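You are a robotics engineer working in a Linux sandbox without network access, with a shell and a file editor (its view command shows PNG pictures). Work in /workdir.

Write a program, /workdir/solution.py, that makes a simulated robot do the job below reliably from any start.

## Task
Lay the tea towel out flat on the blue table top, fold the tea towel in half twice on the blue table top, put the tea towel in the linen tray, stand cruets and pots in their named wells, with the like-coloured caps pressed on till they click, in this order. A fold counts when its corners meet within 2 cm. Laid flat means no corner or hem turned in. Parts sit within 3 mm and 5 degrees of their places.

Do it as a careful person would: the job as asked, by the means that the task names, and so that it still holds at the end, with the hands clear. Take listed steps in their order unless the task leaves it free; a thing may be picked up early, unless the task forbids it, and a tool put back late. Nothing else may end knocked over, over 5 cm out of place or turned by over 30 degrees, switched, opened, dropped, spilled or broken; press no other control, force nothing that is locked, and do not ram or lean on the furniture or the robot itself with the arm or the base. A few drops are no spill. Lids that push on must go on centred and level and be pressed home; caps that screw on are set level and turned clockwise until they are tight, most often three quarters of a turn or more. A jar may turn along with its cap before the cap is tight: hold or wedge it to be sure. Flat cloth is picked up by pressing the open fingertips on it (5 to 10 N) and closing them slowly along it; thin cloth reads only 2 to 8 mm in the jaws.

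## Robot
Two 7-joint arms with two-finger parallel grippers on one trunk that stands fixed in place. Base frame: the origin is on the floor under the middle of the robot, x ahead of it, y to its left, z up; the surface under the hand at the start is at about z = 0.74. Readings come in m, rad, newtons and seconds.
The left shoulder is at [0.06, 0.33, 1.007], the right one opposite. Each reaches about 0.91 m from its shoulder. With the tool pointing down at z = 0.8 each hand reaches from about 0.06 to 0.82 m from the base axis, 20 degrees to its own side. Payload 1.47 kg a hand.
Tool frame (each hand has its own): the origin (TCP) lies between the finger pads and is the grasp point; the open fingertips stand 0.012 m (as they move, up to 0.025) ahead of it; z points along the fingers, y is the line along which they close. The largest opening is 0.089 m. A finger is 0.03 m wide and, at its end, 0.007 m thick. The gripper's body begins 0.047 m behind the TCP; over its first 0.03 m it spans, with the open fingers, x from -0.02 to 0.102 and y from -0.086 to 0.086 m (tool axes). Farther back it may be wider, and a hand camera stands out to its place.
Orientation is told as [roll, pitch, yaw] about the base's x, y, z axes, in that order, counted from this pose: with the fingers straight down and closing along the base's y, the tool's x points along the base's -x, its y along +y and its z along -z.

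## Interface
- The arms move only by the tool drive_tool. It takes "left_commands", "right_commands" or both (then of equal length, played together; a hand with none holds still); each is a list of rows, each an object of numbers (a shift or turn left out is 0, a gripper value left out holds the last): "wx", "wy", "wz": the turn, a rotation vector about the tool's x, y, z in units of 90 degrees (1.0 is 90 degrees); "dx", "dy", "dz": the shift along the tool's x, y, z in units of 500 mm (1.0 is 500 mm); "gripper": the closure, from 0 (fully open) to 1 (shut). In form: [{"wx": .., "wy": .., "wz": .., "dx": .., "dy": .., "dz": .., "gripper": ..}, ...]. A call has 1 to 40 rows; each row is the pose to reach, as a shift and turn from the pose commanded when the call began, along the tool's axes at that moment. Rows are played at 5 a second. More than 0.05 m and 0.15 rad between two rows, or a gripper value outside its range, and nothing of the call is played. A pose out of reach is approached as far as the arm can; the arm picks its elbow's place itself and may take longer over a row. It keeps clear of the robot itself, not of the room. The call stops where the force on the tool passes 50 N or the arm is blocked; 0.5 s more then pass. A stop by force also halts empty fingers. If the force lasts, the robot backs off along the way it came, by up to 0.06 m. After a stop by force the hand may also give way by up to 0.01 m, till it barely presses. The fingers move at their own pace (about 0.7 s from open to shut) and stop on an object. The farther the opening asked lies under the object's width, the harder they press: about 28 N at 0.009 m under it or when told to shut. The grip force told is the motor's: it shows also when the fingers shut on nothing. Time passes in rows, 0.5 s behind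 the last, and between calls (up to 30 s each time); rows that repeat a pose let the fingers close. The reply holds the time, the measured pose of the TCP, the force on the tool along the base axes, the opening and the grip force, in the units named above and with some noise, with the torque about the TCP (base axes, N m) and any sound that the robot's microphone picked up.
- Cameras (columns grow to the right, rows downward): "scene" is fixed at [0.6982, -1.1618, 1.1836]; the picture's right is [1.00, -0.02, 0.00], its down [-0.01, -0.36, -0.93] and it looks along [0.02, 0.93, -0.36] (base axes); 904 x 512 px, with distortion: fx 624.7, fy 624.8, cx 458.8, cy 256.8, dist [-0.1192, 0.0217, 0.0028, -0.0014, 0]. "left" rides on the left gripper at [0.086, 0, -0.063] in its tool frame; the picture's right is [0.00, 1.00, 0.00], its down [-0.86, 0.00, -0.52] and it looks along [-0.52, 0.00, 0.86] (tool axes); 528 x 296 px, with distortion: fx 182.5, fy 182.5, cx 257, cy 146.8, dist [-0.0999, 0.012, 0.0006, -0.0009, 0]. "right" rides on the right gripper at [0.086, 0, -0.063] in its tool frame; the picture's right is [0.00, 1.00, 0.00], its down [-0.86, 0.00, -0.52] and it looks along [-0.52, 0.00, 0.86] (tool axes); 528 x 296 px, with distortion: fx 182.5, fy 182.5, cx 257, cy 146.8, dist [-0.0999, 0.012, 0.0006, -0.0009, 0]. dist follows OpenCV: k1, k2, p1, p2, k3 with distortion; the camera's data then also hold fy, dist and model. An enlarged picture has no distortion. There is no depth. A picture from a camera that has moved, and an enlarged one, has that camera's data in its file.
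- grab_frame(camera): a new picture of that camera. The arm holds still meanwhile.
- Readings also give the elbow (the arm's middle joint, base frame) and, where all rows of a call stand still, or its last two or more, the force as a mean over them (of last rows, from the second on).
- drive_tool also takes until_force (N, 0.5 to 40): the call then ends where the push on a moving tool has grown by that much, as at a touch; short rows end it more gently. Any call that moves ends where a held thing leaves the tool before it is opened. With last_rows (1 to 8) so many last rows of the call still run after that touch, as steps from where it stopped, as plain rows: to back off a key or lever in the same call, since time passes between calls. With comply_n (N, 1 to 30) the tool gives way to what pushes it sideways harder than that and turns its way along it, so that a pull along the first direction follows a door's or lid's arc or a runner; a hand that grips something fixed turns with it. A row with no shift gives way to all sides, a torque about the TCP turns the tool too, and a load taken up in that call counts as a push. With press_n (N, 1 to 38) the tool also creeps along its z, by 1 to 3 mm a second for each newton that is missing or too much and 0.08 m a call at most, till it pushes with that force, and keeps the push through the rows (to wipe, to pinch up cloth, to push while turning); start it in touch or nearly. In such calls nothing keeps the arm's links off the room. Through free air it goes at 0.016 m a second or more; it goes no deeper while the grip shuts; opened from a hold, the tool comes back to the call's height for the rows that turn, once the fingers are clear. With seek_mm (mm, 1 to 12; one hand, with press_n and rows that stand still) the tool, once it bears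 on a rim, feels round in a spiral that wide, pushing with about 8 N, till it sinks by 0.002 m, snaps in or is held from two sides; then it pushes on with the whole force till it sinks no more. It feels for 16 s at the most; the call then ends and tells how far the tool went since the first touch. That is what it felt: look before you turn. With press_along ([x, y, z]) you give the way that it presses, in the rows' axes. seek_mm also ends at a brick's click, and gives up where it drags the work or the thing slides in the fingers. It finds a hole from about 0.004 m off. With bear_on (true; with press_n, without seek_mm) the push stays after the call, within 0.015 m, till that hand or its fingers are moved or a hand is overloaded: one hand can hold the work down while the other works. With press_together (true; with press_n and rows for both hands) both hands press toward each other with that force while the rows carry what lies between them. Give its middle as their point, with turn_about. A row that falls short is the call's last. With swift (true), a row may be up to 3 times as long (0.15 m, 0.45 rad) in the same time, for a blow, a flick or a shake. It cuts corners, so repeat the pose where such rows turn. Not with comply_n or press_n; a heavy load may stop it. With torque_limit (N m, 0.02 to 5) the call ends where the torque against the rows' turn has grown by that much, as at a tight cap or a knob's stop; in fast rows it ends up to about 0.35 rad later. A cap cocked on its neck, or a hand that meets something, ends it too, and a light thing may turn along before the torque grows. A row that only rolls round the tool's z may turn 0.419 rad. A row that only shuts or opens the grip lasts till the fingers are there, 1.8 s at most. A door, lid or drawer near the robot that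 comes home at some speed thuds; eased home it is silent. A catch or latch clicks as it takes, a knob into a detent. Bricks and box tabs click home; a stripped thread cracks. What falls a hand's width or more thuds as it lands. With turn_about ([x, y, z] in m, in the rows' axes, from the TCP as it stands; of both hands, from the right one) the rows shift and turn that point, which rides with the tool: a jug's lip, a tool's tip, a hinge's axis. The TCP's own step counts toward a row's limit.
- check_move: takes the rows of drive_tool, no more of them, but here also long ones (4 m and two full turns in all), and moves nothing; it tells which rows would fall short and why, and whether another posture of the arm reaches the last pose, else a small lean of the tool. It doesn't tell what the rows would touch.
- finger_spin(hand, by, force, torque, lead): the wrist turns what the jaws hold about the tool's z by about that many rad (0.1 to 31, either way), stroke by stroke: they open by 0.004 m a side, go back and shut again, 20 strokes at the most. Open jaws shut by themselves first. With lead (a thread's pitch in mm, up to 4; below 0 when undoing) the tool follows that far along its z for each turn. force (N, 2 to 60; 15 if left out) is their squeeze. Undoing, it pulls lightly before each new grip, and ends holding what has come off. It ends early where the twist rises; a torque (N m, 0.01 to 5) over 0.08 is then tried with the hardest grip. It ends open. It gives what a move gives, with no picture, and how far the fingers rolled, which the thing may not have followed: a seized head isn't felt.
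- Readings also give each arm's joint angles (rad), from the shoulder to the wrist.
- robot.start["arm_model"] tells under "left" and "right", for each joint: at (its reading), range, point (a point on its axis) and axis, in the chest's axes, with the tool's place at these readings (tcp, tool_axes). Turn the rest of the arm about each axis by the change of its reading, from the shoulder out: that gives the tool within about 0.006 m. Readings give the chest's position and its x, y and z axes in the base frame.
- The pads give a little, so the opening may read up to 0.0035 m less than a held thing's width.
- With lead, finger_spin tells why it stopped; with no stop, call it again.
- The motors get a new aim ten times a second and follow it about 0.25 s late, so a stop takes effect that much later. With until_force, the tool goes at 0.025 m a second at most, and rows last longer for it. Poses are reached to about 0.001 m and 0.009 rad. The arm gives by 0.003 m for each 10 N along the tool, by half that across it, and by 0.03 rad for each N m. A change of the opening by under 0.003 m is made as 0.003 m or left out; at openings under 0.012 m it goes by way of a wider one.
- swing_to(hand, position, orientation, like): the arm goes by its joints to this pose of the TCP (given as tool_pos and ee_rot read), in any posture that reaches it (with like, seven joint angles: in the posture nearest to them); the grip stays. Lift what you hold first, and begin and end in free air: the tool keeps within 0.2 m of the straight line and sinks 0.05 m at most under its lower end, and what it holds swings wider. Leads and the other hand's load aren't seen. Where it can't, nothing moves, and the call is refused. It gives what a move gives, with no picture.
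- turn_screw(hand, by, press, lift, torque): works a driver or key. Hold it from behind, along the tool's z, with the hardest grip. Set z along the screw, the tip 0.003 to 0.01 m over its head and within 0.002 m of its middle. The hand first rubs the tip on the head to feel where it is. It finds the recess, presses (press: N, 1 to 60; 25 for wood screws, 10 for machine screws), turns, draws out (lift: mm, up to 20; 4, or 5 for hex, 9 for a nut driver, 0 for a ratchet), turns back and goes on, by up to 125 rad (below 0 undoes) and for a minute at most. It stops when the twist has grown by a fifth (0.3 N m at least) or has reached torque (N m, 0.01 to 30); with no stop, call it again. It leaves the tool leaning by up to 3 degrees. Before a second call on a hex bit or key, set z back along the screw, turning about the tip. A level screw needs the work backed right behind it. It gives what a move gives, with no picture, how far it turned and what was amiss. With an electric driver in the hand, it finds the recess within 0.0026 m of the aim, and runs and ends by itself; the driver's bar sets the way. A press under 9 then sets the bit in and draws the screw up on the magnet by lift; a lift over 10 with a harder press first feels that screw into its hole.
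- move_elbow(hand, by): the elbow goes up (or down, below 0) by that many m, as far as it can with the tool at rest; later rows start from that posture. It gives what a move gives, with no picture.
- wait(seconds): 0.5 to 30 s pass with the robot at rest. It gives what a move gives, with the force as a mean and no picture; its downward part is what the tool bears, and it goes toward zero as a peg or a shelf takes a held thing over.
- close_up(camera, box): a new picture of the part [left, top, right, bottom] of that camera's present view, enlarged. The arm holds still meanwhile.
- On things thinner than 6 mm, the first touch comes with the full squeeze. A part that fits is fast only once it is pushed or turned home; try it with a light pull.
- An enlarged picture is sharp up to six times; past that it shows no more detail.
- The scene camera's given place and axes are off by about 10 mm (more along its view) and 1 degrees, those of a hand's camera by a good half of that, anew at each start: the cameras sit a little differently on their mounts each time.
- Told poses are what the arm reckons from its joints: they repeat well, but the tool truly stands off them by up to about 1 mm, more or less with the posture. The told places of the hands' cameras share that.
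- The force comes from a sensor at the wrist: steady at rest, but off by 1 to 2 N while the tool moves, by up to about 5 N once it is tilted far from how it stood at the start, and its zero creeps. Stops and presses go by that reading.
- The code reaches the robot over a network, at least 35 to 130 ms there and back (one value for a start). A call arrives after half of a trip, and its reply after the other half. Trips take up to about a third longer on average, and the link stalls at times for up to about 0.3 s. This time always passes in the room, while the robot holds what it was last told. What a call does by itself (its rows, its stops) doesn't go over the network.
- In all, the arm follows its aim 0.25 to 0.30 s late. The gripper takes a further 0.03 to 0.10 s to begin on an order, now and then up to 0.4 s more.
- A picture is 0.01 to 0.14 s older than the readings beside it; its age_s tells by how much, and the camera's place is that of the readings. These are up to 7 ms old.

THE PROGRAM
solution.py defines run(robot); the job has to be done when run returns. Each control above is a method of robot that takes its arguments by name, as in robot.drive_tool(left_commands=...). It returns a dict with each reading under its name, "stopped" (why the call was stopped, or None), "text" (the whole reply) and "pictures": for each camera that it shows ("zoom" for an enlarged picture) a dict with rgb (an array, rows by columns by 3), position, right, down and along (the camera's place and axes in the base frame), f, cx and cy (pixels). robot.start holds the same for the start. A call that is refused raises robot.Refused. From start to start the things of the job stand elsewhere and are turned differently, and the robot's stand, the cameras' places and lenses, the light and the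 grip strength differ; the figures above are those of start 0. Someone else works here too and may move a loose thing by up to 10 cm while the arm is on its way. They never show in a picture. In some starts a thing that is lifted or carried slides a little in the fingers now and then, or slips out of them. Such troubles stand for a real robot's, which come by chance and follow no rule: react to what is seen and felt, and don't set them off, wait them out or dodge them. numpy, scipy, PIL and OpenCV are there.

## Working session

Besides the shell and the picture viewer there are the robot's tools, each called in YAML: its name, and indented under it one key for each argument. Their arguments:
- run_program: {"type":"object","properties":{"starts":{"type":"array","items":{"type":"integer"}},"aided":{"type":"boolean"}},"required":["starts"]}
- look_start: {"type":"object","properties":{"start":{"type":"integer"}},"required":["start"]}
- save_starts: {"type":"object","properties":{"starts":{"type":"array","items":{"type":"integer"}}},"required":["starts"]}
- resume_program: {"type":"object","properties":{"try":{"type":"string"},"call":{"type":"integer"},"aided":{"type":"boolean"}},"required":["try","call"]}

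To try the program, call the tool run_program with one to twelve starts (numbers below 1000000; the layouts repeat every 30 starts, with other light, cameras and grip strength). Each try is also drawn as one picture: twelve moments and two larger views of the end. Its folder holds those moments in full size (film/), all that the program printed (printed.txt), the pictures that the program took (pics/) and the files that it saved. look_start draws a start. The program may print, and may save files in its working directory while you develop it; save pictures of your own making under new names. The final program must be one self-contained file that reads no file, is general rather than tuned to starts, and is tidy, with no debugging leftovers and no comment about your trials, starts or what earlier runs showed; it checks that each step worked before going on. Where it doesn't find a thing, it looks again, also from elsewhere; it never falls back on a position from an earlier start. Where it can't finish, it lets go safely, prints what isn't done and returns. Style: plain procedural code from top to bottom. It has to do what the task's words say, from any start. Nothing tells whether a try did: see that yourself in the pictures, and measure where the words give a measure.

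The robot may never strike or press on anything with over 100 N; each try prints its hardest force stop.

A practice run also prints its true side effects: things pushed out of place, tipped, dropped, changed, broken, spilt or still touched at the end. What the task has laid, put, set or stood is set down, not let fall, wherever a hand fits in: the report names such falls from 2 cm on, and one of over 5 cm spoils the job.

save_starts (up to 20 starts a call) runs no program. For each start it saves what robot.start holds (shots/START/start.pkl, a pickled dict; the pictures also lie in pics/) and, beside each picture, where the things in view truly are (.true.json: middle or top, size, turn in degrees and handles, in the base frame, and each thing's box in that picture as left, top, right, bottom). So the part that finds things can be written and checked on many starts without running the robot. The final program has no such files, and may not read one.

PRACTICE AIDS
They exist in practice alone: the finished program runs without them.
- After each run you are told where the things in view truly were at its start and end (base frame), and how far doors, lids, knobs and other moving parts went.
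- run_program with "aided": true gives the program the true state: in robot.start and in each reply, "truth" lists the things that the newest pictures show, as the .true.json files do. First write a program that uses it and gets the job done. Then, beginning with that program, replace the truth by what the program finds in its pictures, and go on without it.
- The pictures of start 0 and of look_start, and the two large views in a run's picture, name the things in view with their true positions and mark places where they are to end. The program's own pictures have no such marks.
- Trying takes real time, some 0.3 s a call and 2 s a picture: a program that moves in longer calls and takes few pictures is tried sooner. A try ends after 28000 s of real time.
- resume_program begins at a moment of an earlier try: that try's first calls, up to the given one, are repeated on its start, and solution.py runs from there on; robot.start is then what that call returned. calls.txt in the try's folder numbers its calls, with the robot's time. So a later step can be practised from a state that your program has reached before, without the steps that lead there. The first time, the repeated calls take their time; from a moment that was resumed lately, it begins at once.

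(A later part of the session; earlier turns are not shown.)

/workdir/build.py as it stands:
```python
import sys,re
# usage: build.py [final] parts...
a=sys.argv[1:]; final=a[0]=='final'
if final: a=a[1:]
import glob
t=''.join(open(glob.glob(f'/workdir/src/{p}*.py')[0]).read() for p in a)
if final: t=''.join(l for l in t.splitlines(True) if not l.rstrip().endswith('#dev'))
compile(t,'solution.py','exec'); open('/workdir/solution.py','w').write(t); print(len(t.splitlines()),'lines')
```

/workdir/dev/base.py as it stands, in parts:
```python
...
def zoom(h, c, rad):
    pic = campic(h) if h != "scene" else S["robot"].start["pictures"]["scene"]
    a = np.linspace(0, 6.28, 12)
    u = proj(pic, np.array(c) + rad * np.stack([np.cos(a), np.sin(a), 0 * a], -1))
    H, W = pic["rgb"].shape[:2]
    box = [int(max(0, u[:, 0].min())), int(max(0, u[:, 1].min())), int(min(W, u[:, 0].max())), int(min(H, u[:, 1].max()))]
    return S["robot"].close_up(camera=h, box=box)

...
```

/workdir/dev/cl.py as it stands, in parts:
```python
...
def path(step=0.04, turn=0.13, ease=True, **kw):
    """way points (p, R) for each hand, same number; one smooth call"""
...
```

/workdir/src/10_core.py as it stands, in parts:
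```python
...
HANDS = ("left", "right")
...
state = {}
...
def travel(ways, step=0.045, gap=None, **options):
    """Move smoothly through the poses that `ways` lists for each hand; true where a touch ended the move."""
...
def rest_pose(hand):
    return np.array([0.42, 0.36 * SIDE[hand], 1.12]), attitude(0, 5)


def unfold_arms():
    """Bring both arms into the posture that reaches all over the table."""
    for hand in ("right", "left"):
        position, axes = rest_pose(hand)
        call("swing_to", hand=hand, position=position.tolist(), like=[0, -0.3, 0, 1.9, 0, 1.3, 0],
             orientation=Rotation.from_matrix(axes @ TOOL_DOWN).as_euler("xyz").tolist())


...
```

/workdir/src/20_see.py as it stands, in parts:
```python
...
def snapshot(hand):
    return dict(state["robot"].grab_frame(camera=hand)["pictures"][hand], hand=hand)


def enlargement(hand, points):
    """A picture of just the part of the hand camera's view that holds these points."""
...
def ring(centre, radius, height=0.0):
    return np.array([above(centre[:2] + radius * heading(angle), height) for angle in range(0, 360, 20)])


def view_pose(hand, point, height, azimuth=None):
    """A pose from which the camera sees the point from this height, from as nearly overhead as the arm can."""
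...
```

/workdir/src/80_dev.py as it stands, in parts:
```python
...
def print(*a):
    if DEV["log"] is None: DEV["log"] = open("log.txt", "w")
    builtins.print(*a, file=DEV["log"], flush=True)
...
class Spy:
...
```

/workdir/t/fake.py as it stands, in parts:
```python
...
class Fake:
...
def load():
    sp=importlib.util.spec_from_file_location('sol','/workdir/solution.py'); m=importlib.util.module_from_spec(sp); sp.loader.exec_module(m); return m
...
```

View /workdir/v.png

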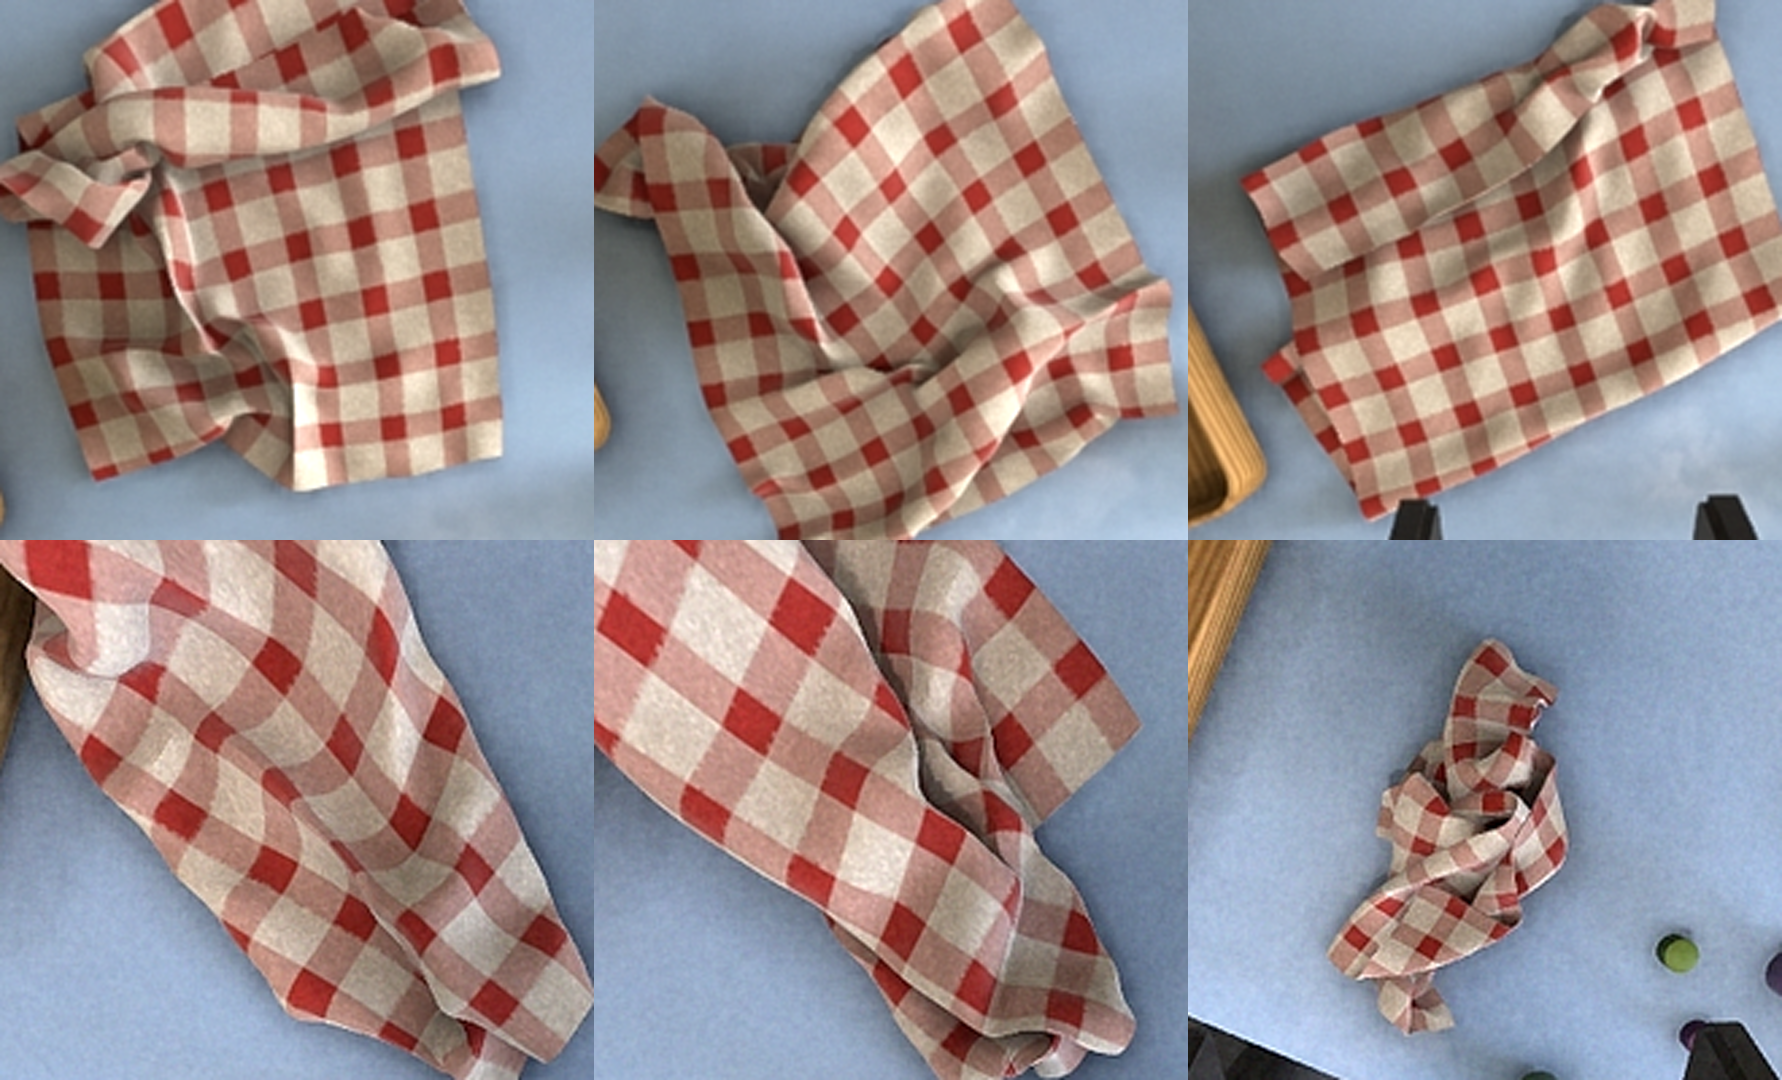

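```bash
cd /workdir && python3 - <<'E'
import cv2,glob,numpy as np,pickle
ims=[]
def add(im):
    im=np.clip(im.astype(float)*min(2,220/np.percentile(im,97)),0,255).astype(np.uint8); ims.append(cv2.resize(im,(450,400),interpolation=cv2.INTER_CUBIC))
for s in (0,1,2,4):
    p=[p for p in pickle.load(open(f'runs/005_start{s}/shots.pkl','rb')) if p['tag']=='corner2'][0]
    h,w=p['rgb'].shape[:2]; add(p['rgb'][:,max(0,w//2-166):w//2+166,::-1])
for s in (2,11):
    for f in sorted(glob.glob(f'runs/010_start{s}/pics/*zoom.png'))[1:5]:
        im=cv2.imread(f); r=(im[...,2].astype(int)>1.8*im[...,1])&(im[...,2]>40)&(im[...,0]>0.7*im[...,1]); p=np.argwhere(r); c=np.median(p,0).astype(int)
        x=int(np.clip(c[1]-146,0,236)); y=int(np.clip(c[0]-130,0,36)); add(im[y:y+260,x:x+292])
cv2.imwrite('v.png',np.vstack([np.hstack(ims[i:i+4]) for i in (0,4,8)]))
E
grep -E "pinch<" runs/010_start4/log.txt | cut -c1-170; tail -4 runs/010_start4/log.txt | cut -c1-220
```

```text
7 pinch<take_heap t16/32 R[467,-129,767] F[0,0,0] g64.8/0 C[[340,-75,3],[260,-29,1],[103,-183,2],[172,-77,33]] o0.19
8 pinch<take_heap t20/64 R[469,-129,769] F[2,0,5] g12.5/4 C[[343,-73,3],[260,-29,1],[117,-172,27],[155,-82,28]] o0.19
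9 pinch<take_heap t25/105 R[466,-129,770] F[0,0,0] g3.2/8 C[[343,-73,3],[260,-29,1],[121,-169,36],[156,-82,26]] o0.19
10 pinch<take_heap t27/117 R[466,-129,800] F[0,0,-1] g3.2/8 C[[343,-73,3],[260,-29,1],[120,-170,66],[153,-83,23]] o0.19
17 pinch<pinch_tip t44/226 L[514,4,767] F[0,0,1] g50.0/0 C[[114,17,1],[110,-78,6],[302,-250,243],[215,-235,145]] o0.21
18 pinch<pinch_tip t48/243 L[515,3,768] F[1,-1,4] g10.8/1 C[[117,33,2],[106,-79,5],[302,-250,243],[214,-232,146]] o0.21
19 pinch<pinch_tip t54/262 L[514,5,769] F[0,0,1] g1.5/0 C[[125,41,3],[105,-79,5],[302,-250,243],[213,-232,146]] o0.21
20 pinch<pinch_tip t56/271 L[513,3,798] F[0,0,0] g1.5/1 C[[123,32,20],[108,-76,14],[302,-250,243],[214,-234,145]] o0.21
20 pinch<pinch_tip t56/271 L[513,3,798] F[0,0,0] g1.5/1 C[[123,32,20],[108,-76,14],[302,-250,243],[214,-234,145]] o0.21
21 take_opposite_corners t58/288 L[562,159,1065] F[0,0,0] g0.0/23 R[560,-158,1065] F[1,0,-1] g2.8/8 C[[120,42,2],[106,-78,9],[242,-157,334],[159,-144,233]] o0.16
22 pull_taut<take_opposite_corners t64/317 L[562,280,1066] F[0,0,0] g0.0/23 R[559,-279,1065] F[0,0,0] g2.8/8 C[[155,-35,3],[126,-106,7],[240,-278,334],[156,-262,234]] o0.18
TROUBLE the left hand has lost the towel
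```

View /workdir/v.png

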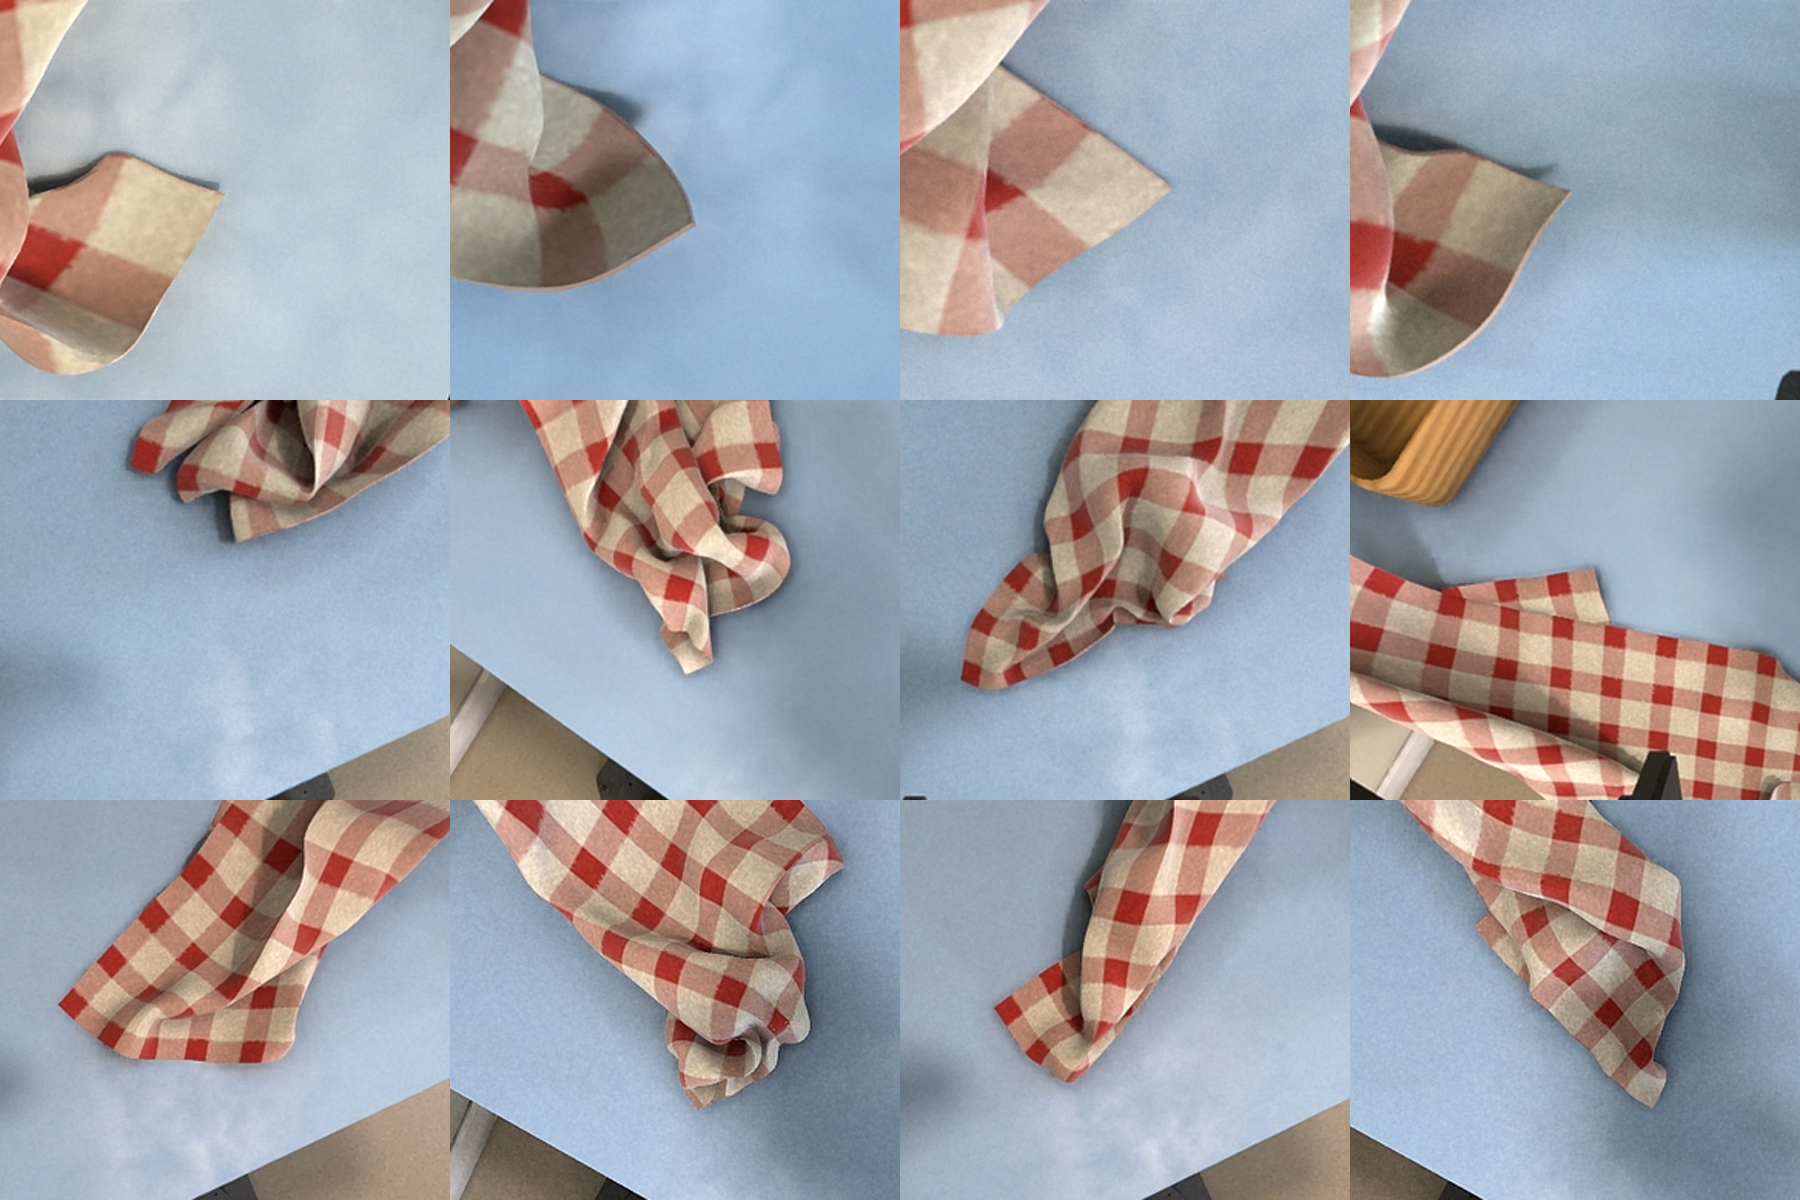

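```bash
cd /workdir
cat > src/91_data.py <<'E'
SURVEY = ((0, 0.55, 0.62), (-75, 0.45, 0.60), (0, 0.32, 0.56), (75, 0.42, 0.60))
def run(robot):
    state.update(robot=Spy(robot), reading=robot.start, mount={hand: np.zeros(6) for hand in HANDS})
    unfold_arms()
    shots = []
    try:
        for k, (azimuth, height, x) in enumerate(SURVEY):
            travel({hand: [view_pose(hand, (x, y), height, azimuth)] for hand, y in (("left", 0.18), ("right", -0.33))})
            shots += [dict(snapshot(hand), tag="cal%d" % k) for hand in HANDS]
        state["lens"] = {p["hand"]: p for p in shots}
        th = {t["name"]: t for t in robot.start["truth"]}
        c = np.array(th["wooden cruet stand"]["centre"])
        travel({"left": [rest_pose("left")], "right": [view_pose("right", c, 0.24)]})
        shots.append(dict(enlargement("right", ring(c, 0.11, 0.024)), tag="stand"))
        c = np.array(th["tea towel"]["centre"])
        travel({"right": [view_pose("right", c, 0.38)]})
        shots.append(dict(enlargement("right", ring(c, 0.2)), tag="heap"))
        shots.append(dict(snapshot("right"), tag="heapwide"))
        c = np.array(th["tea towel"]["own_corners"][2])
        travel({"right": [view_pose("right", c, 0.25)]})
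        shots.append(dict(enlargement("right", ring(c, 0.1)), tag="corner"))
    except (Trouble, robot.Refused) as trouble:
        print("TROUBLE", trouble)
    pickle.dump(shots, open("shots.pkl", "wb"))
E
python3 build.py 10 20 40 80 91 && cd /tmp && python3 - <<'E'
import sys; sys.path.insert(0,'/workdir/t')
from fake import *
for n in (0,5,7,12,17):
    m=load(); f=Fake(n); f.mod=m; m.run(f); print(f.r['t'],[l for l in open('log.txt') if 'TROUBLE' in l])
print(open('log.txt').read())
E
```

```text
639 lines
17.9 []
18.3 []
18.1 []
18.9 []
18.5 []
1 unfold_arms t0/0 R[420,-360,1120] F[0,0,0] g88.8/0
2 unfold_arms t0/0 L[420,360,1120] F[0,0,0] g88.8/0
3  t2/0 L[558,180,1203] F[0,0,0] g88.8/0 R[558,-330,1203] F[0,0,0] g88.8/0
6  t5/0 L[584,240,1103] F[0,0,0] g88.8/0 R[584,-270,1103] F[0,0,0] g88.8/0
9  t8/0 L[498,180,973] F[0,0,0] g88.8/0 R[498,-330,973] F[0,0,0] g88.8/0
12  t11/0 L[584,120,1073] F[0,0,0] g88.8/0 R[584,-390,1073] F[0,0,0] g88.8/0
15  t14/0 L[420,360,1120] F[0,0,0] g88.8/0 R[788,-374,893] F[0,0,0] g88.8/0
17  t17/0 R[494,-86,1033] F[0,0,0] g88.8/0
20  t18/0 R[378,-171,903] F[0,0,0] g88.8/0
```

run_program:
  starts: [0,1,2,3,4,5,6,7,8,9,10,11]
  aided: true

```text
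start 0: the program ran to its end; ended at 28 s after 21 calls; force stops 0; side effects: none; picture: runs/011_start0/film.png
truly, at the start (base frame, m): tea towel middle [0.587, -0.026, 0.761], its own corners [[0.717, -0.022, 0.742], [0.633, 0.023, 0.741], [0.48, -0.128, 0.743], [0.536, -0.037, 0.765]], 20% lying open; blue table top top [0.73, -0.05, 0.74], turned 90.0 degrees; linen tray top [0.635, 0.284, 0.745], turned -169.0 degrees; wooden cruet stand middle [0.7, -0.28, 0.752], turned -64.0 degrees; oil cruet middle [0.447, -0.491, 0.791], turned -36.0 degrees; vinegar cruet middle [0.532, -0.456, 0.791], turned 26.0 degrees; salt pot middle [0.447, -0.415, 0.77], turned 53.0 degrees; pepper pot middle [0.502, -0.56, 0.77], turned 71.0 degrees; green cruet cap middle [0.485, -0.32, 0.75], turned 74.0 degrees; purple cruet cap middle [0.532, -0.201, 0.75], turned -57.0 degrees; linen tray middle [0.635, 0.284, 0.765], turned -169.0 degrees; red thumb nut middle [0.52, -0.69, 0.748], turned 90.0 degrees; red thumb nut middle [0.61, -0.69, 0.748], turned 90.0 degrees
truly, at the end (base frame, m): tea towel middle [0.587, -0.026, 0.761], its own corners [[0.717, -0.022, 0.742], [0.633, 0.023, 0.741], [0.48, -0.128, 0.743], [0.536, -0.037, 0.765]], 20% lying open; blue table top top [0.73, -0.05, 0.74], turned 90.0 degrees; linen tray top [0.635, 0.284, 0.745], turned -169.0 degrees; wooden cruet stand middle [0.7, -0.28, 0.752], turned -64.0 degrees; oil cruet middle [0.447, -0.491, 0.791], turned -36.0 degrees; vinegar cruet middle [0.532, -0.456, 0.791], turned 26.0 degrees; salt pot middle [0.447, -0.415, 0.77], turned 53.0 degrees; pepper pot middle [0.502, -0.56, 0.77], turned 71.0 degrees; green cruet cap middle [0.485, -0.32, 0.75], turned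 74.0 degrees; purple cruet cap middle [0.532, -0.201, 0.75], turned -57.0 degrees; linen tray middle [0.635, 0.284, 0.765], turned -169.0 degrees

start 1: the program ran to its end; ended at 27 s after 21 calls; force stops 0; side effects: none; picture: runs/011_start1/film.png
truly, at the start (base frame, m): tea towel middle [0.617, 0.092, 0.762], its own corners [[0.741, 0.092, 0.742], [0.657, 0.135, 0.741], [0.49, 0.009, 0.776], [0.575, 0.096, 0.78]], 18% lying open; blue table top top [0.73, 0.05, 0.74], turned 90.0 degrees; linen tray top [0.691, 0.447, 0.745], turned 178.0 degrees; wooden cruet stand middle [0.772, -0.218, 0.752], turned 110.0 degrees; oil cruet middle [0.485, -0.371, 0.791], turned -10.0 degrees; vinegar cruet middle [0.595, -0.367, 0.791], turned -153.0 degrees; salt pot middle [0.779, -0.397, 0.77], turned 6.0 degrees; pepper pot middle [0.43, -0.164, 0.77], turned 32.0 degrees; green cruet cap middle [0.505, -0.17, 0.75], turned -157.0 degrees; purple cruet cap middle [0.569, -0.434, 0.75], turned -77.0 degrees; silver trough middle [0.5, -0.653, 0.748], turned -90.0 degrees; red thumb nut middle [0.52, -0.59, 0.748], turned 90.0 degrees; silver trough middle [0.5, -0.719, 0.748], turned -90.0 degrees; silver trough middle [0.5, -0.785, 0.748], turned -90.0 degrees; red thumb nut middle [0.61, -0.59, 0.748], turned 90.0 degrees
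truly, at the end (base frame, m): tea towel middle [0.617, 0.092, 0.762], its own corners [[0.741, 0.092, 0.742], [0.657, 0.135, 0.741], [0.49, 0.009, 0.776], [0.575, 0.096, 0.78]], 18% lying open; blue table top top [0.73, 0.05, 0.74], turned 90.0 degrees; wooden cruet stand middle [0.772, -0.218, 0.752], turned 110.0 degrees; oil cruet middle [0.485, -0.371, 0.791], turned -10.0 degrees; vinegar cruet middle [0.595, -0.367, 0.791], turned -153.0 degrees; salt pot middle [0.779, -0.397, 0.77], turned 6.0 degrees; pepper pot middle [0.43, -0.164, 0.77], turned 32.0 degrees; green cruet cap middle [0.505, -0.17, 0.75], turned -157.0 degrees; purple cruet cap middle [0.569, -0.434, 0.75], turned -77.0 degrees

start 2: the program ran to its end; ended at 29 s after 21 calls; force stops 0; side effects: none; picture: runs/011_start2/film.png
truly, at the start (base frame, m): tea towel middle [0.581, -0.034, 0.762], its own corners [[0.698, -0.042, 0.741], [0.631, 0.011, 0.741], [0.455, -0.114, 0.741], [0.541, -0.016, 0.796]], 19% lying open; blue table top top [0.68, 0.0, 0.74], turned 90.0 degrees; linen tray top [0.63, 0.384, 0.745], turned 176.0 degrees; wooden cruet stand middle [0.738, -0.421, 0.752], turned 144.0 degrees; oil cruet middle [0.618, -0.153, 0.791], turned -157.0 degrees; vinegar cruet middle [0.442, -0.494, 0.791], turned 171.0 degrees; salt pot middle [0.415, -0.425, 0.77], turned 157.0 degrees; pepper pot middle [0.45, -0.314, 0.77], turned -113.0 degrees; green cruet cap middle [0.458, -0.241, 0.75], turned -139.0 degrees; purple cruet cap middle [0.523, -0.406, 0.75], turned 154.0 degrees; red thumb nut middle [0.47, -0.64, 0.748], turned 90.0 degrees; red thumb nut middle [0.56, -0.64, 0.748], turned 90.0 degrees; silver trough middle [0.45,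 -0.703, 0.748], turned -90.0 degrees; linen tray middle [0.63, 0.384, 0.765], turned 176.0 degrees
truly, at the end (base frame, m): tea towel middle [0.581, -0.034, 0.762], its own corners [[0.698, -0.042, 0.741], [0.631, 0.011, 0.741], [0.455, -0.114, 0.741], [0.541, -0.016, 0.796]], 19% lying open; blue table top top [0.68, 0.0, 0.74], turned 90.0 degrees; linen tray top [0.63, 0.384, 0.745], turned 176.0 degrees; wooden cruet stand middle [0.738, -0.421, 0.752], turned 144.0 degrees; oil cruet middle [0.618, -0.153, 0.791], turned -157.0 degrees; vinegar cruet middle [0.442, -0.494, 0.791], turned 171.0 degrees; salt pot middle [0.415, -0.425, 0.77], turned 157.0 degrees; pepper pot middle [0.45, -0.314, 0.77], turned -113.0 degrees; green cruet cap middle [0.458, -0.241, 0.75], turned -139.0 degrees; purple cruet cap middle [0.523, -0.406, 0.75], turned 154.0 degrees; linen tray middle [0.63, 0.384, 0.765], turned 176.0 degrees

start 3: the program ran to its end; ended at 29 s after 21 calls; force stops 0; side effects: none; picture: runs/011_start3/film.png
truly, at the start (base frame, m): tea towel middle [0.542, 0.002, 0.76], its own corners [[0.653, 0.053, 0.742], [0.556, 0.077, 0.741], [0.479, -0.133, 0.744], [0.497, 0.016, 0.758]], 19% lying open; blue table top top [0.73, 0.0, 0.74], turned 90.0 degrees; linen tray top [0.672, 0.352, 0.745], turned -157.0 degrees; wooden cruet stand middle [0.814, -0.314, 0.752], turned -67.0 degrees; oil cruet middle [0.555, -0.322, 0.791], turned -89.0 degrees; vinegar cruet middle [0.535, -0.169, 0.791], turned -104.0 degrees; salt pot middle [0.416, -0.474, 0.77], turned 164.0 degrees; pepper pot middle [0.611, -0.409, 0.77], turned 161.0 degrees; green cruet cap middle [0.682, -0.153, 0.75], turned 85.0 degrees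; purple cruet cap middle [0.518, -0.236, 0.75], turned 163.0 degrees; red thumb nut middle [0.52, -0.64, 0.748], turned 90.0 degrees; red thumb nut middle [0.61, -0.64, 0.748], turned 90.0 degrees
truly, at the end (base frame, m): tea towel middle [0.542, 0.002, 0.76], its own corners [[0.653, 0.053, 0.742], [0.556, 0.077, 0.741], [0.479, -0.133, 0.744], [0.497, 0.016, 0.758]], 19% lying open; blue table top top [0.73, 0.0, 0.74], turned 90.0 degrees; linen tray top [0.672, 0.352, 0.745], turned -157.0 degrees; wooden cruet stand middle [0.814, -0.314, 0.752], turned -67.0 degrees; oil cruet middle [0.555, -0.322, 0.791], turned -89.0 degrees; vinegar cruet middle [0.535, -0.169, 0.791], turned -104.0 degrees; salt pot middle [0.416, -0.474, 0.77], turned 164.0 degrees; pepper pot middle [0.611, -0.409, 0.77], turned 161.0 degrees; green cruet cap middle [0.682, -0.153, 0.75], turned 85.0 degrees; purple cruet cap middle [0.518, -0.236, 0.75], turned 163.0 degrees; linen tray middle [0.672, 0.352, 0.765], turned -157.0 degrees

start 4: the program ran to its end; ended at 28 s after 21 calls; force stops 0; side effects: none; picture: runs/011_start4/film.png
truly, at the start (base frame, m): tea towel middle [0.581, -0.077, 0.76], its own corners [[0.7, -0.074, 0.743], [0.62, -0.029, 0.741], [0.474, -0.183, 0.749], [0.532, -0.075, 0.779]], 20% lying open; blue table top top [0.68, -0.05, 0.74], turned 90.0 degrees; linen tray top [0.518, 0.336, 0.745], turned 176.0 degrees; wooden cruet stand middle [0.682, -0.293, 0.752], turned 78.0 degrees; oil cruet middle [0.489, -0.485, 0.791], turned 133.0 degrees; vinegar cruet middle [0.389, -0.595, 0.791], turned 31.0 degrees; salt pot middle [0.625, -0.457, 0.77], turned 13.0 degrees; pepper pot middle [0.471, -0.286,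 0.77], turned -93.0 degrees; green cruet cap middle [0.414, -0.479, 0.75], turned -149.0 degrees; purple cruet cap middle [0.531, -0.345, 0.75], turned 52.0 degrees; red thumb nut middle [0.47, -0.69, 0.748], turned 90.0 degrees; red thumb nut middle [0.56, -0.69, 0.748], turned 90.0 degrees; silver trough middle [0.45, -0.753, 0.748], turned -90.0 degrees; linen tray middle [0.518, 0.336, 0.765], turned 176.0 degrees
truly, at the end (base frame, m): tea towel middle [0.581, -0.077, 0.76], its own corners [[0.7, -0.074, 0.743], [0.62, -0.029, 0.741], [0.474, -0.183, 0.749], [0.532, -0.075, 0.779]], 20% lying open; blue table top top [0.68, -0.05, 0.74], turned 90.0 degrees; linen tray top [0.518, 0.336, 0.745], turned 176.0 degrees; wooden cruet stand middle [0.682, -0.293, 0.752], turned 78.0 degrees; oil cruet middle [0.489, -0.485, 0.791], turned 133.0 degrees; vinegar cruet middle [0.389, -0.595, 0.791], turned 31.0 degrees; salt pot middle [0.625, -0.457, 0.77], turned 13.0 degrees; pepper pot middle [0.471, -0.286, 0.77], turned -93.0 degrees; green cruet cap middle [0.414, -0.479, 0.75], turned -149.0 degrees; purple cruet cap middle [0.531, -0.345, 0.75], turned 52.0 degrees; linen tray middle [0.518, 0.336, 0.765], turned 176.0 degrees

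start 5: the program ran to its end; ended at 28 s after 21 calls; force stops 0; side effects: none; picture: runs/011_start5/film.png
truly, at the start (base frame, m): tea towel middle [0.383, -0.003, 0.76], its own corners [[0.509, 0.019, 0.742], [0.419, 0.047, 0.741], [0.277, -0.126, 0.745], [0.336, -0.026, 0.758]], 20% lying open; blue table top top [0.58, 0.05, 0.74], turned 90.0 degrees; linen tray top [0.564, 0.334, 0.745], turned -156.0 degrees; wooden cruet stand middle [0.679, -0.36, 0.752], turned 118.0 degrees; oil cruet middle [0.326, -0.401, 0.791], turned 71.0 degrees; vinegar cruet middle [0.297, -0.152, 0.791], turned 153.0 degrees; salt pot middle [0.468, -0.351, 0.77], turned -114.0 degrees; pepper pot middle [0.517, -0.095, 0.77], turned -41.0 degrees; green cruet cap middle [0.491, -0.227, 0.75], turned 52.0 degrees; purple cruet cap middle [0.343, -0.222, 0.75], turned 53.0 degrees; linen tray middle [0.564, 0.334, 0.765], turned -156.0 degrees
truly, at the end (base frame, m): tea towel middle [0.383, -0.003, 0.76], its own corners [[0.509, 0.019, 0.742], [0.419, 0.047, 0.741], [0.277, -0.126, 0.745], [0.336, -0.026, 0.758]], 20% lying open; blue table top top [0.58, 0.05, 0.74], turned 90.0 degrees; linen tray top [0.564, 0.334, 0.745], turned -156.0 degrees; wooden cruet stand middle [0.679, -0.36, 0.752], turned 118.0 degrees; oil cruet middle [0.326, -0.401, 0.791], turned 71.0 degrees; vinegar cruet middle [0.297, -0.152, 0.791], turned 153.0 degrees; salt pot middle [0.468, -0.351, 0.77], turned -114.0 degrees; pepper pot middle [0.517, -0.095, 0.77], turned -41.0 degrees; green cruet cap middle [0.491, -0.227, 0.75], turned 52.0 degrees; purple cruet cap middle [0.343, -0.222, 0.75], turned 53.0 degrees; linen tray middle [0.564, 0.334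, 0.765], turned -156.0 degrees

start 6: the program ran to its end; ended at 28 s after 21 calls; force stops 0; side effects: none; picture: runs/011_start6/film.png
truly, at the start (base frame, m): tea towel middle [0.475, 0.108, 0.761], its own corners [[0.591, 0.144, 0.741], [0.503, 0.161, 0.741], [0.373, -0.015, 0.747], [0.403, 0.034, 0.749]], 19% lying open; blue table top top [0.63, 0.1, 0.74], turned 90.0 degrees; linen tray top [0.504, 0.431, 0.745], turned 171.0 degrees; wooden cruet stand middle [0.742, -0.231, 0.752], turned 2.0 degrees; oil cruet middle [0.434, -0.136, 0.791], turned 47.0 degrees; vinegar cruet middle [0.588, -0.104, 0.791], turned -161.0 degrees; salt pot middle [0.386, -0.317, 0.77], turned 1.0 degrees; pepper pot middle [0.402, -0.404, 0.77], turned -29.0 degrees; green cruet cap middle [0.338, -0.265, 0.75], turned -163.0 degrees; purple cruet cap middle [0.586, -0.298, 0.75], turned 115.0 degrees; silver trough middle [0.4, -0.603, 0.748], turned -90.0 degrees; silver trough middle [0.4, -0.669, 0.748], turned -90.0 degrees; red thumb nut middle [0.42, -0.54, 0.748], turned 90.0 degrees; silver trough middle [0.4, -0.735, 0.748], turned -90.0 degrees; red thumb nut middle [0.51, -0.54, 0.748], turned 90.0 degrees; linen tray middle [0.504, 0.431, 0.765], turned 171.0 degrees
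truly, at the end (base frame, m): tea towel middle [0.475, 0.108, 0.761], its own corners [[0.591, 0.144, 0.741], [0.503, 0.161, 0.741], [0.373, -0.015, 0.747], [0.403, 0.034, 0.749]], 19% lying open; blue table top top [0.63, 0.1, 0.74], turned 90.0 degrees; linen tray top [0.504, 0.431, 0.745], turned 171.0 degrees; wooden cruet stand middle [0.742, -0.231, 0.752], turned 2.0 degrees; oil cruet middle [0.434, -0.136, 0.791], turned 47.0 degrees; vinegar cruet middle [0.588, -0.104, 0.791], turned -161.0 degrees; salt pot middle [0.386, -0.317, 0.77], turned 1.0 degrees; pepper pot middle [0.402, -0.404, 0.77], turned -29.0 degrees; green cruet cap middle [0.338, -0.265, 0.75], turned -163.0 degrees; purple cruet cap middle [0.586, -0.298, 0.75], turned 115.0 degrees; linen tray middle [0.504, 0.431, 0.765], turned 171.0 degrees

start 7: the program ran to its end; ended at 27 s after 21 calls; force stops 0; side effects: none; picture: runs/011_start7/film.png
truly, at the start (base frame, m): tea towel middle [0.634, 0.037, 0.758], its own corners [[0.765, 0.062, 0.741], [0.675, 0.086, 0.741], [0.514, -0.063, 0.777], [0.531, -0.071, 0.758]], 22% lying open; blue table top top [0.78, 0.05, 0.74], turned 90.0 degrees; linen tray top [0.695, 0.412, 0.745], turned -174.0 degrees; wooden cruet stand middle [0.734, -0.323, 0.752], turned -91.0 degrees; oil cruet middle [0.601, -0.362, 0.791], turned 176.0 degrees; vinegar cruet middle [0.496, -0.307, 0.791], turned 77.0 degrees; salt pot middle [0.538, -0.413, 0.77], turned -29.0 degrees; pepper pot middle [0.613, -0.167, 0.77], turned -3.0 degrees; green cruet cap middle [0.635, -0.446, 0.75], turned 177.0 degrees; purple cruet cap middle [0.73, -0.172, 0.75], turned 51.0 degrees; red thumb nut middle [0.57, -0.59, 0.748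], turned 90.0 degrees; red thumb nut middle [0.66, -0.59, 0.748], turned 90.0 degrees; silver trough middle [0.55, -0.653, 0.748], turned -90.0 degrees
truly, at the end (base frame, m): tea towel middle [0.634, 0.037, 0.758], its own corners [[0.765, 0.062, 0.741], [0.675, 0.086, 0.741], [0.514, -0.063, 0.777], [0.531, -0.071, 0.758]], 22% lying open; blue table top top [0.78, 0.05, 0.74], turned 90.0 degrees; linen tray top [0.695, 0.412, 0.745], turned -174.0 degrees; wooden cruet stand middle [0.734, -0.323, 0.752], turned -91.0 degrees; oil cruet middle [0.601, -0.362, 0.791], turned 176.0 degrees; vinegar cruet middle [0.496, -0.307, 0.791], turned 77.0 degrees; salt pot middle [0.538, -0.413, 0.77], turned -29.0 degrees; pepper pot middle [0.613, -0.167, 0.77], turned -3.0 degrees; green cruet cap middle [0.635, -0.446, 0.75], turned 177.0 degrees; purple cruet cap middle [0.73, -0.172, 0.75], turned 51.0 degrees

start 8: the program ran to its end; ended at 28 s after 21 calls; force stops 0; side effects: none; picture: runs/011_start8/film.png
truly, at the start (base frame, m): tea towel middle [0.497, 0.132, 0.762], its own corners [[0.614, 0.165, 0.743], [0.523, 0.195, 0.741], [0.409, 0.01, 0.746], [0.452, 0.121, 0.768]], 20% lying open; blue table top top [0.63, 0.1, 0.74], turned 90.0 degrees; linen tray top [0.471, 0.424, 0.745], turned -178.0 degrees; wooden cruet stand middle [0.759, -0.173, 0.752], turned 89.0 degrees; oil cruet middle [0.636, -0.116, 0.791], turned -167.0 degrees; vinegar cruet middle [0.4, -0.195, 0.791], turned 37.0 degrees; salt pot middle [0.449, -0.091, 0.77], turned 109.0 degrees; pepper pot middle [0.315, -0.258, 0.77], turned -142.0 degrees; green cruet cap middle [0.677, -0.311, 0.75], turned -151.0 degrees; purple cruet cap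 middle [0.369, -0.371, 0.75], turned -51.0 degrees; red thumb nut middle [0.42, -0.54, 0.748], turned 90.0 degrees; linen tray middle [0.471, 0.424, 0.765], turned -178.0 degrees
truly, at the end (base frame, m): tea towel middle [0.497, 0.132, 0.762], its own corners [[0.614, 0.165, 0.743], [0.523, 0.195, 0.741], [0.409, 0.01, 0.746], [0.452, 0.121, 0.768]], 20% lying open; blue table top top [0.63, 0.1, 0.74], turned 90.0 degrees; linen tray top [0.471, 0.424, 0.745], turned -178.0 degrees; wooden cruet stand middle [0.759, -0.173, 0.752], turned 89.0 degrees; oil cruet middle [0.636, -0.116, 0.791], turned -167.0 degrees; vinegar cruet middle [0.4, -0.195, 0.791], turned 37.0 degrees; salt pot middle [0.449, -0.091, 0.77], turned 109.0 degrees; pepper pot middle [0.315, -0.258, 0.77], turned -142.0 degrees; green cruet cap middle [0.677, -0.311, 0.75], turned -151.0 degrees; purple cruet cap middle [0.369, -0.371, 0.75], turned -51.0 degrees; linen tray middle [0.471, 0.424, 0.765], turned -178.0 degrees

start 9: the program ran to its end; ended at 28 s after 21 calls; force stops 0; side effects: none; picture: runs/011_start9/film.png
truly, at the start (base frame, m): tea towel middle [0.593, -0.04, 0.763], its own corners [[0.707, 0.007, 0.741], [0.616, 0.023, 0.741], [0.513, -0.166, 0.743], [0.54, -0.062, 0.757]], 20% lying open; blue table top top [0.73, -0.05, 0.74], turned 90.0 degrees; linen tray top [0.66, 0.258, 0.745], turned 167.0 degrees; wooden cruet stand middle [0.79, -0.399, 0.752], turned 163.0 degrees; oil cruet middle [0.474, -0.32, 0.791], turned 70.0 degrees; vinegar cruet middle [0.445, -0.527, 0.791], turned 10.0 degrees; salt pot middle [0.607, -0.497, 0.77], turned 98.0 degrees; pepper pot middle [0.567, -0.28, 0.77], turned -12.0 degrees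; green cruet cap middle [0.694, -0.263, 0.75], turned -117.0 degrees; purple cruet cap middle [0.66, -0.47, 0.75], turned -3.0 degrees; linen tray middle [0.66, 0.258, 0.765], turned 167.0 degrees
truly, at the end (base frame, m): tea towel middle [0.593, -0.04, 0.763], its own corners [[0.707, 0.007, 0.741], [0.616, 0.023, 0.741], [0.513, -0.166, 0.743], [0.54, -0.062, 0.757]], 20% lying open; blue table top top [0.73, -0.05, 0.74], turned 90.0 degrees; linen tray top [0.66, 0.258, 0.745], turned 167.0 degrees; wooden cruet stand middle [0.79, -0.399, 0.752], turned 163.0 degrees; oil cruet middle [0.474, -0.32, 0.791], turned 70.0 degrees; vinegar cruet middle [0.445, -0.527, 0.791], turned 10.0 degrees; salt pot middle [0.607, -0.497, 0.77], turned 98.0 degrees; pepper pot middle [0.567, -0.28, 0.77], turned -12.0 degrees; green cruet cap middle [0.694, -0.263, 0.75], turned -117.0 degrees; purple cruet cap middle [0.66, -0.47, 0.75], turned -3.0 degrees

start 10: the program ran to its end; ended at 27 s after 21 calls; force stops 0; side effects: none; picture: runs/011_start10/film.png
truly, at the start (base frame, m): tea towel middle [0.663, 0.05, 0.76], its own corners [[0.777, 0.065, 0.741], [0.7, 0.105, 0.741], [0.562, -0.065, 0.749], [0.634, 0.111, 0.748]], 20% lying open; blue table top top [0.73, 0.05, 0.74], turned 90.0 degrees; linen tray top [0.612, 0.305, 0.745], turned -162.0 degrees; wooden cruet stand middle [0.822, -0.363, 0.752], turned -133.0 degrees; oil cruet middle [0.437, -0.225, 0.791], turned -32.0 degrees; vinegar cruet middle [0.591, -0.312, 0.791], turned -79.0 degrees; salt pot middle [0.486, -0.421, 0.77], turned 101.0 degrees; pepper pot middle [0.397, -0.394, 0.77], turned -129.0 degrees; green cruet cap middle [0.491, -0.36, 0.75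], turned 139.0 degrees; purple cruet cap middle [0.553, -0.076, 0.75], turned -76.0 degrees; linen tray middle [0.612, 0.305, 0.765], turned -162.0 degrees; red thumb nut middle [0.52, -0.59, 0.748], turned 90.0 degrees
truly, at the end (base frame, m): tea towel middle [0.663, 0.05, 0.76], its own corners [[0.777, 0.065, 0.741], [0.7, 0.105, 0.741], [0.562, -0.065, 0.749], [0.634, 0.111, 0.748]], 20% lying open; blue table top top [0.73, 0.05, 0.74], turned 90.0 degrees; linen tray top [0.612, 0.305, 0.745], turned -162.0 degrees; wooden cruet stand middle [0.822, -0.363, 0.752], turned -133.0 degrees; oil cruet middle [0.437, -0.225, 0.791], turned -32.0 degrees; vinegar cruet middle [0.591, -0.312, 0.791], turned -79.0 degrees; salt pot middle [0.486, -0.421, 0.77], turned 101.0 degrees; pepper pot middle [0.397, -0.394, 0.77], turned -129.0 degrees; green cruet cap middle [0.491, -0.36, 0.75], turned 139.0 degrees; purple cruet cap middle [0.553, -0.076, 0.75], turned -76.0 degrees; linen tray middle [0.612, 0.305, 0.765], turned -162.0 degrees

start 11: the program ran to its end; ended at 29 s after 21 calls; force stops 0; side effects: none; picture: runs/011_start11/film.png
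truly, at the start (base frame, m): tea towel middle [0.597, 0.001, 0.76], its own corners [[0.73, 0.019, 0.743], [0.642, 0.05, 0.741], [0.492, -0.109, 0.745], [0.503, -0.094, 0.749]], 20% lying open; blue table top top [0.73, 0.0, 0.74], turned 90.0 degrees; linen tray top [0.675, 0.37, 0.745], turned 174.0 degrees; wooden cruet stand middle [0.666, -0.408, 0.752], turned 14.0 degrees; oil cruet middle [0.477, -0.34, 0.791], turned 115.0 degrees; vinegar cruet middle [0.563, -0.281, 0.791], turned 100.0 degrees; salt pot middle [0.523, -0.416, 0.77], turned 80.0 degrees; pepper pot middle [0.733, -0.216, 0.77], turned -59.0 degrees; green cruet cap middle [0.624, -0.247, 0.75], turned 154.0 degrees; purple cruet cap middle [0.448, -0.432, 0.75], turned 9.0 degrees
truly, at the end (base frame, m): tea towel middle [0.597, 0.001, 0.76], its own corners [[0.73, 0.019, 0.743], [0.642, 0.05, 0.741], [0.492, -0.109, 0.745], [0.503, -0.094, 0.749]], 20% lying open; blue table top top [0.73, 0.0, 0.74], turned 90.0 degrees; linen tray top [0.675, 0.37, 0.745], turned 174.0 degrees; wooden cruet stand middle [0.666, -0.408, 0.752], turned 14.0 degrees; oil cruet middle [0.477, -0.34, 0.791], turned 115.0 degrees; vinegar cruet middle [0.563, -0.281, 0.791], turned 100.0 degrees; salt pot middle [0.523, -0.416, 0.77], turned 80.0 degrees; pepper pot middle [0.733, -0.216, 0.77], turned -59.0 degrees; green cruet cap middle [0.624, -0.247, 0.75], turned 154.0 degrees; purple cruet cap middle [0.448, -0.432, 0.75], turned 9.0 degrees; linen tray middle [0.675, 0.37, 0.765], turned 174.0 degrees
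```

```bash
cd /workdir && grep -hE "TROUBLE|!!|STOP" runs/011_*/log.txt | cut -c1-250; python3 - <<'E'
import cv2,glob,numpy as np,pickle
ims=[]
for s in range(12):
    sh=pickle.load(open(f'runs/011_start{s}/shots.pkl','rb'))
    p=[p for p in sh if p['tag']=='heap'][0]; im=p['rgb'][...,::-1]
    im=im[:,max(0,im.shape[1]//2-148):][:,:296]
    im=np.clip(im.astype(float)*min(2,220/np.percentile(im,97)),0,255).astype(np.uint8); ims.append(cv2.resize(im,(440,440),interpolation=cv2.INTER_CUBIC))
cv2.imwrite('v.png',np.vstack([np.hstack(ims[i:i+4]) for i in (0,4,8)]))
E
```

```text
(no output)
```

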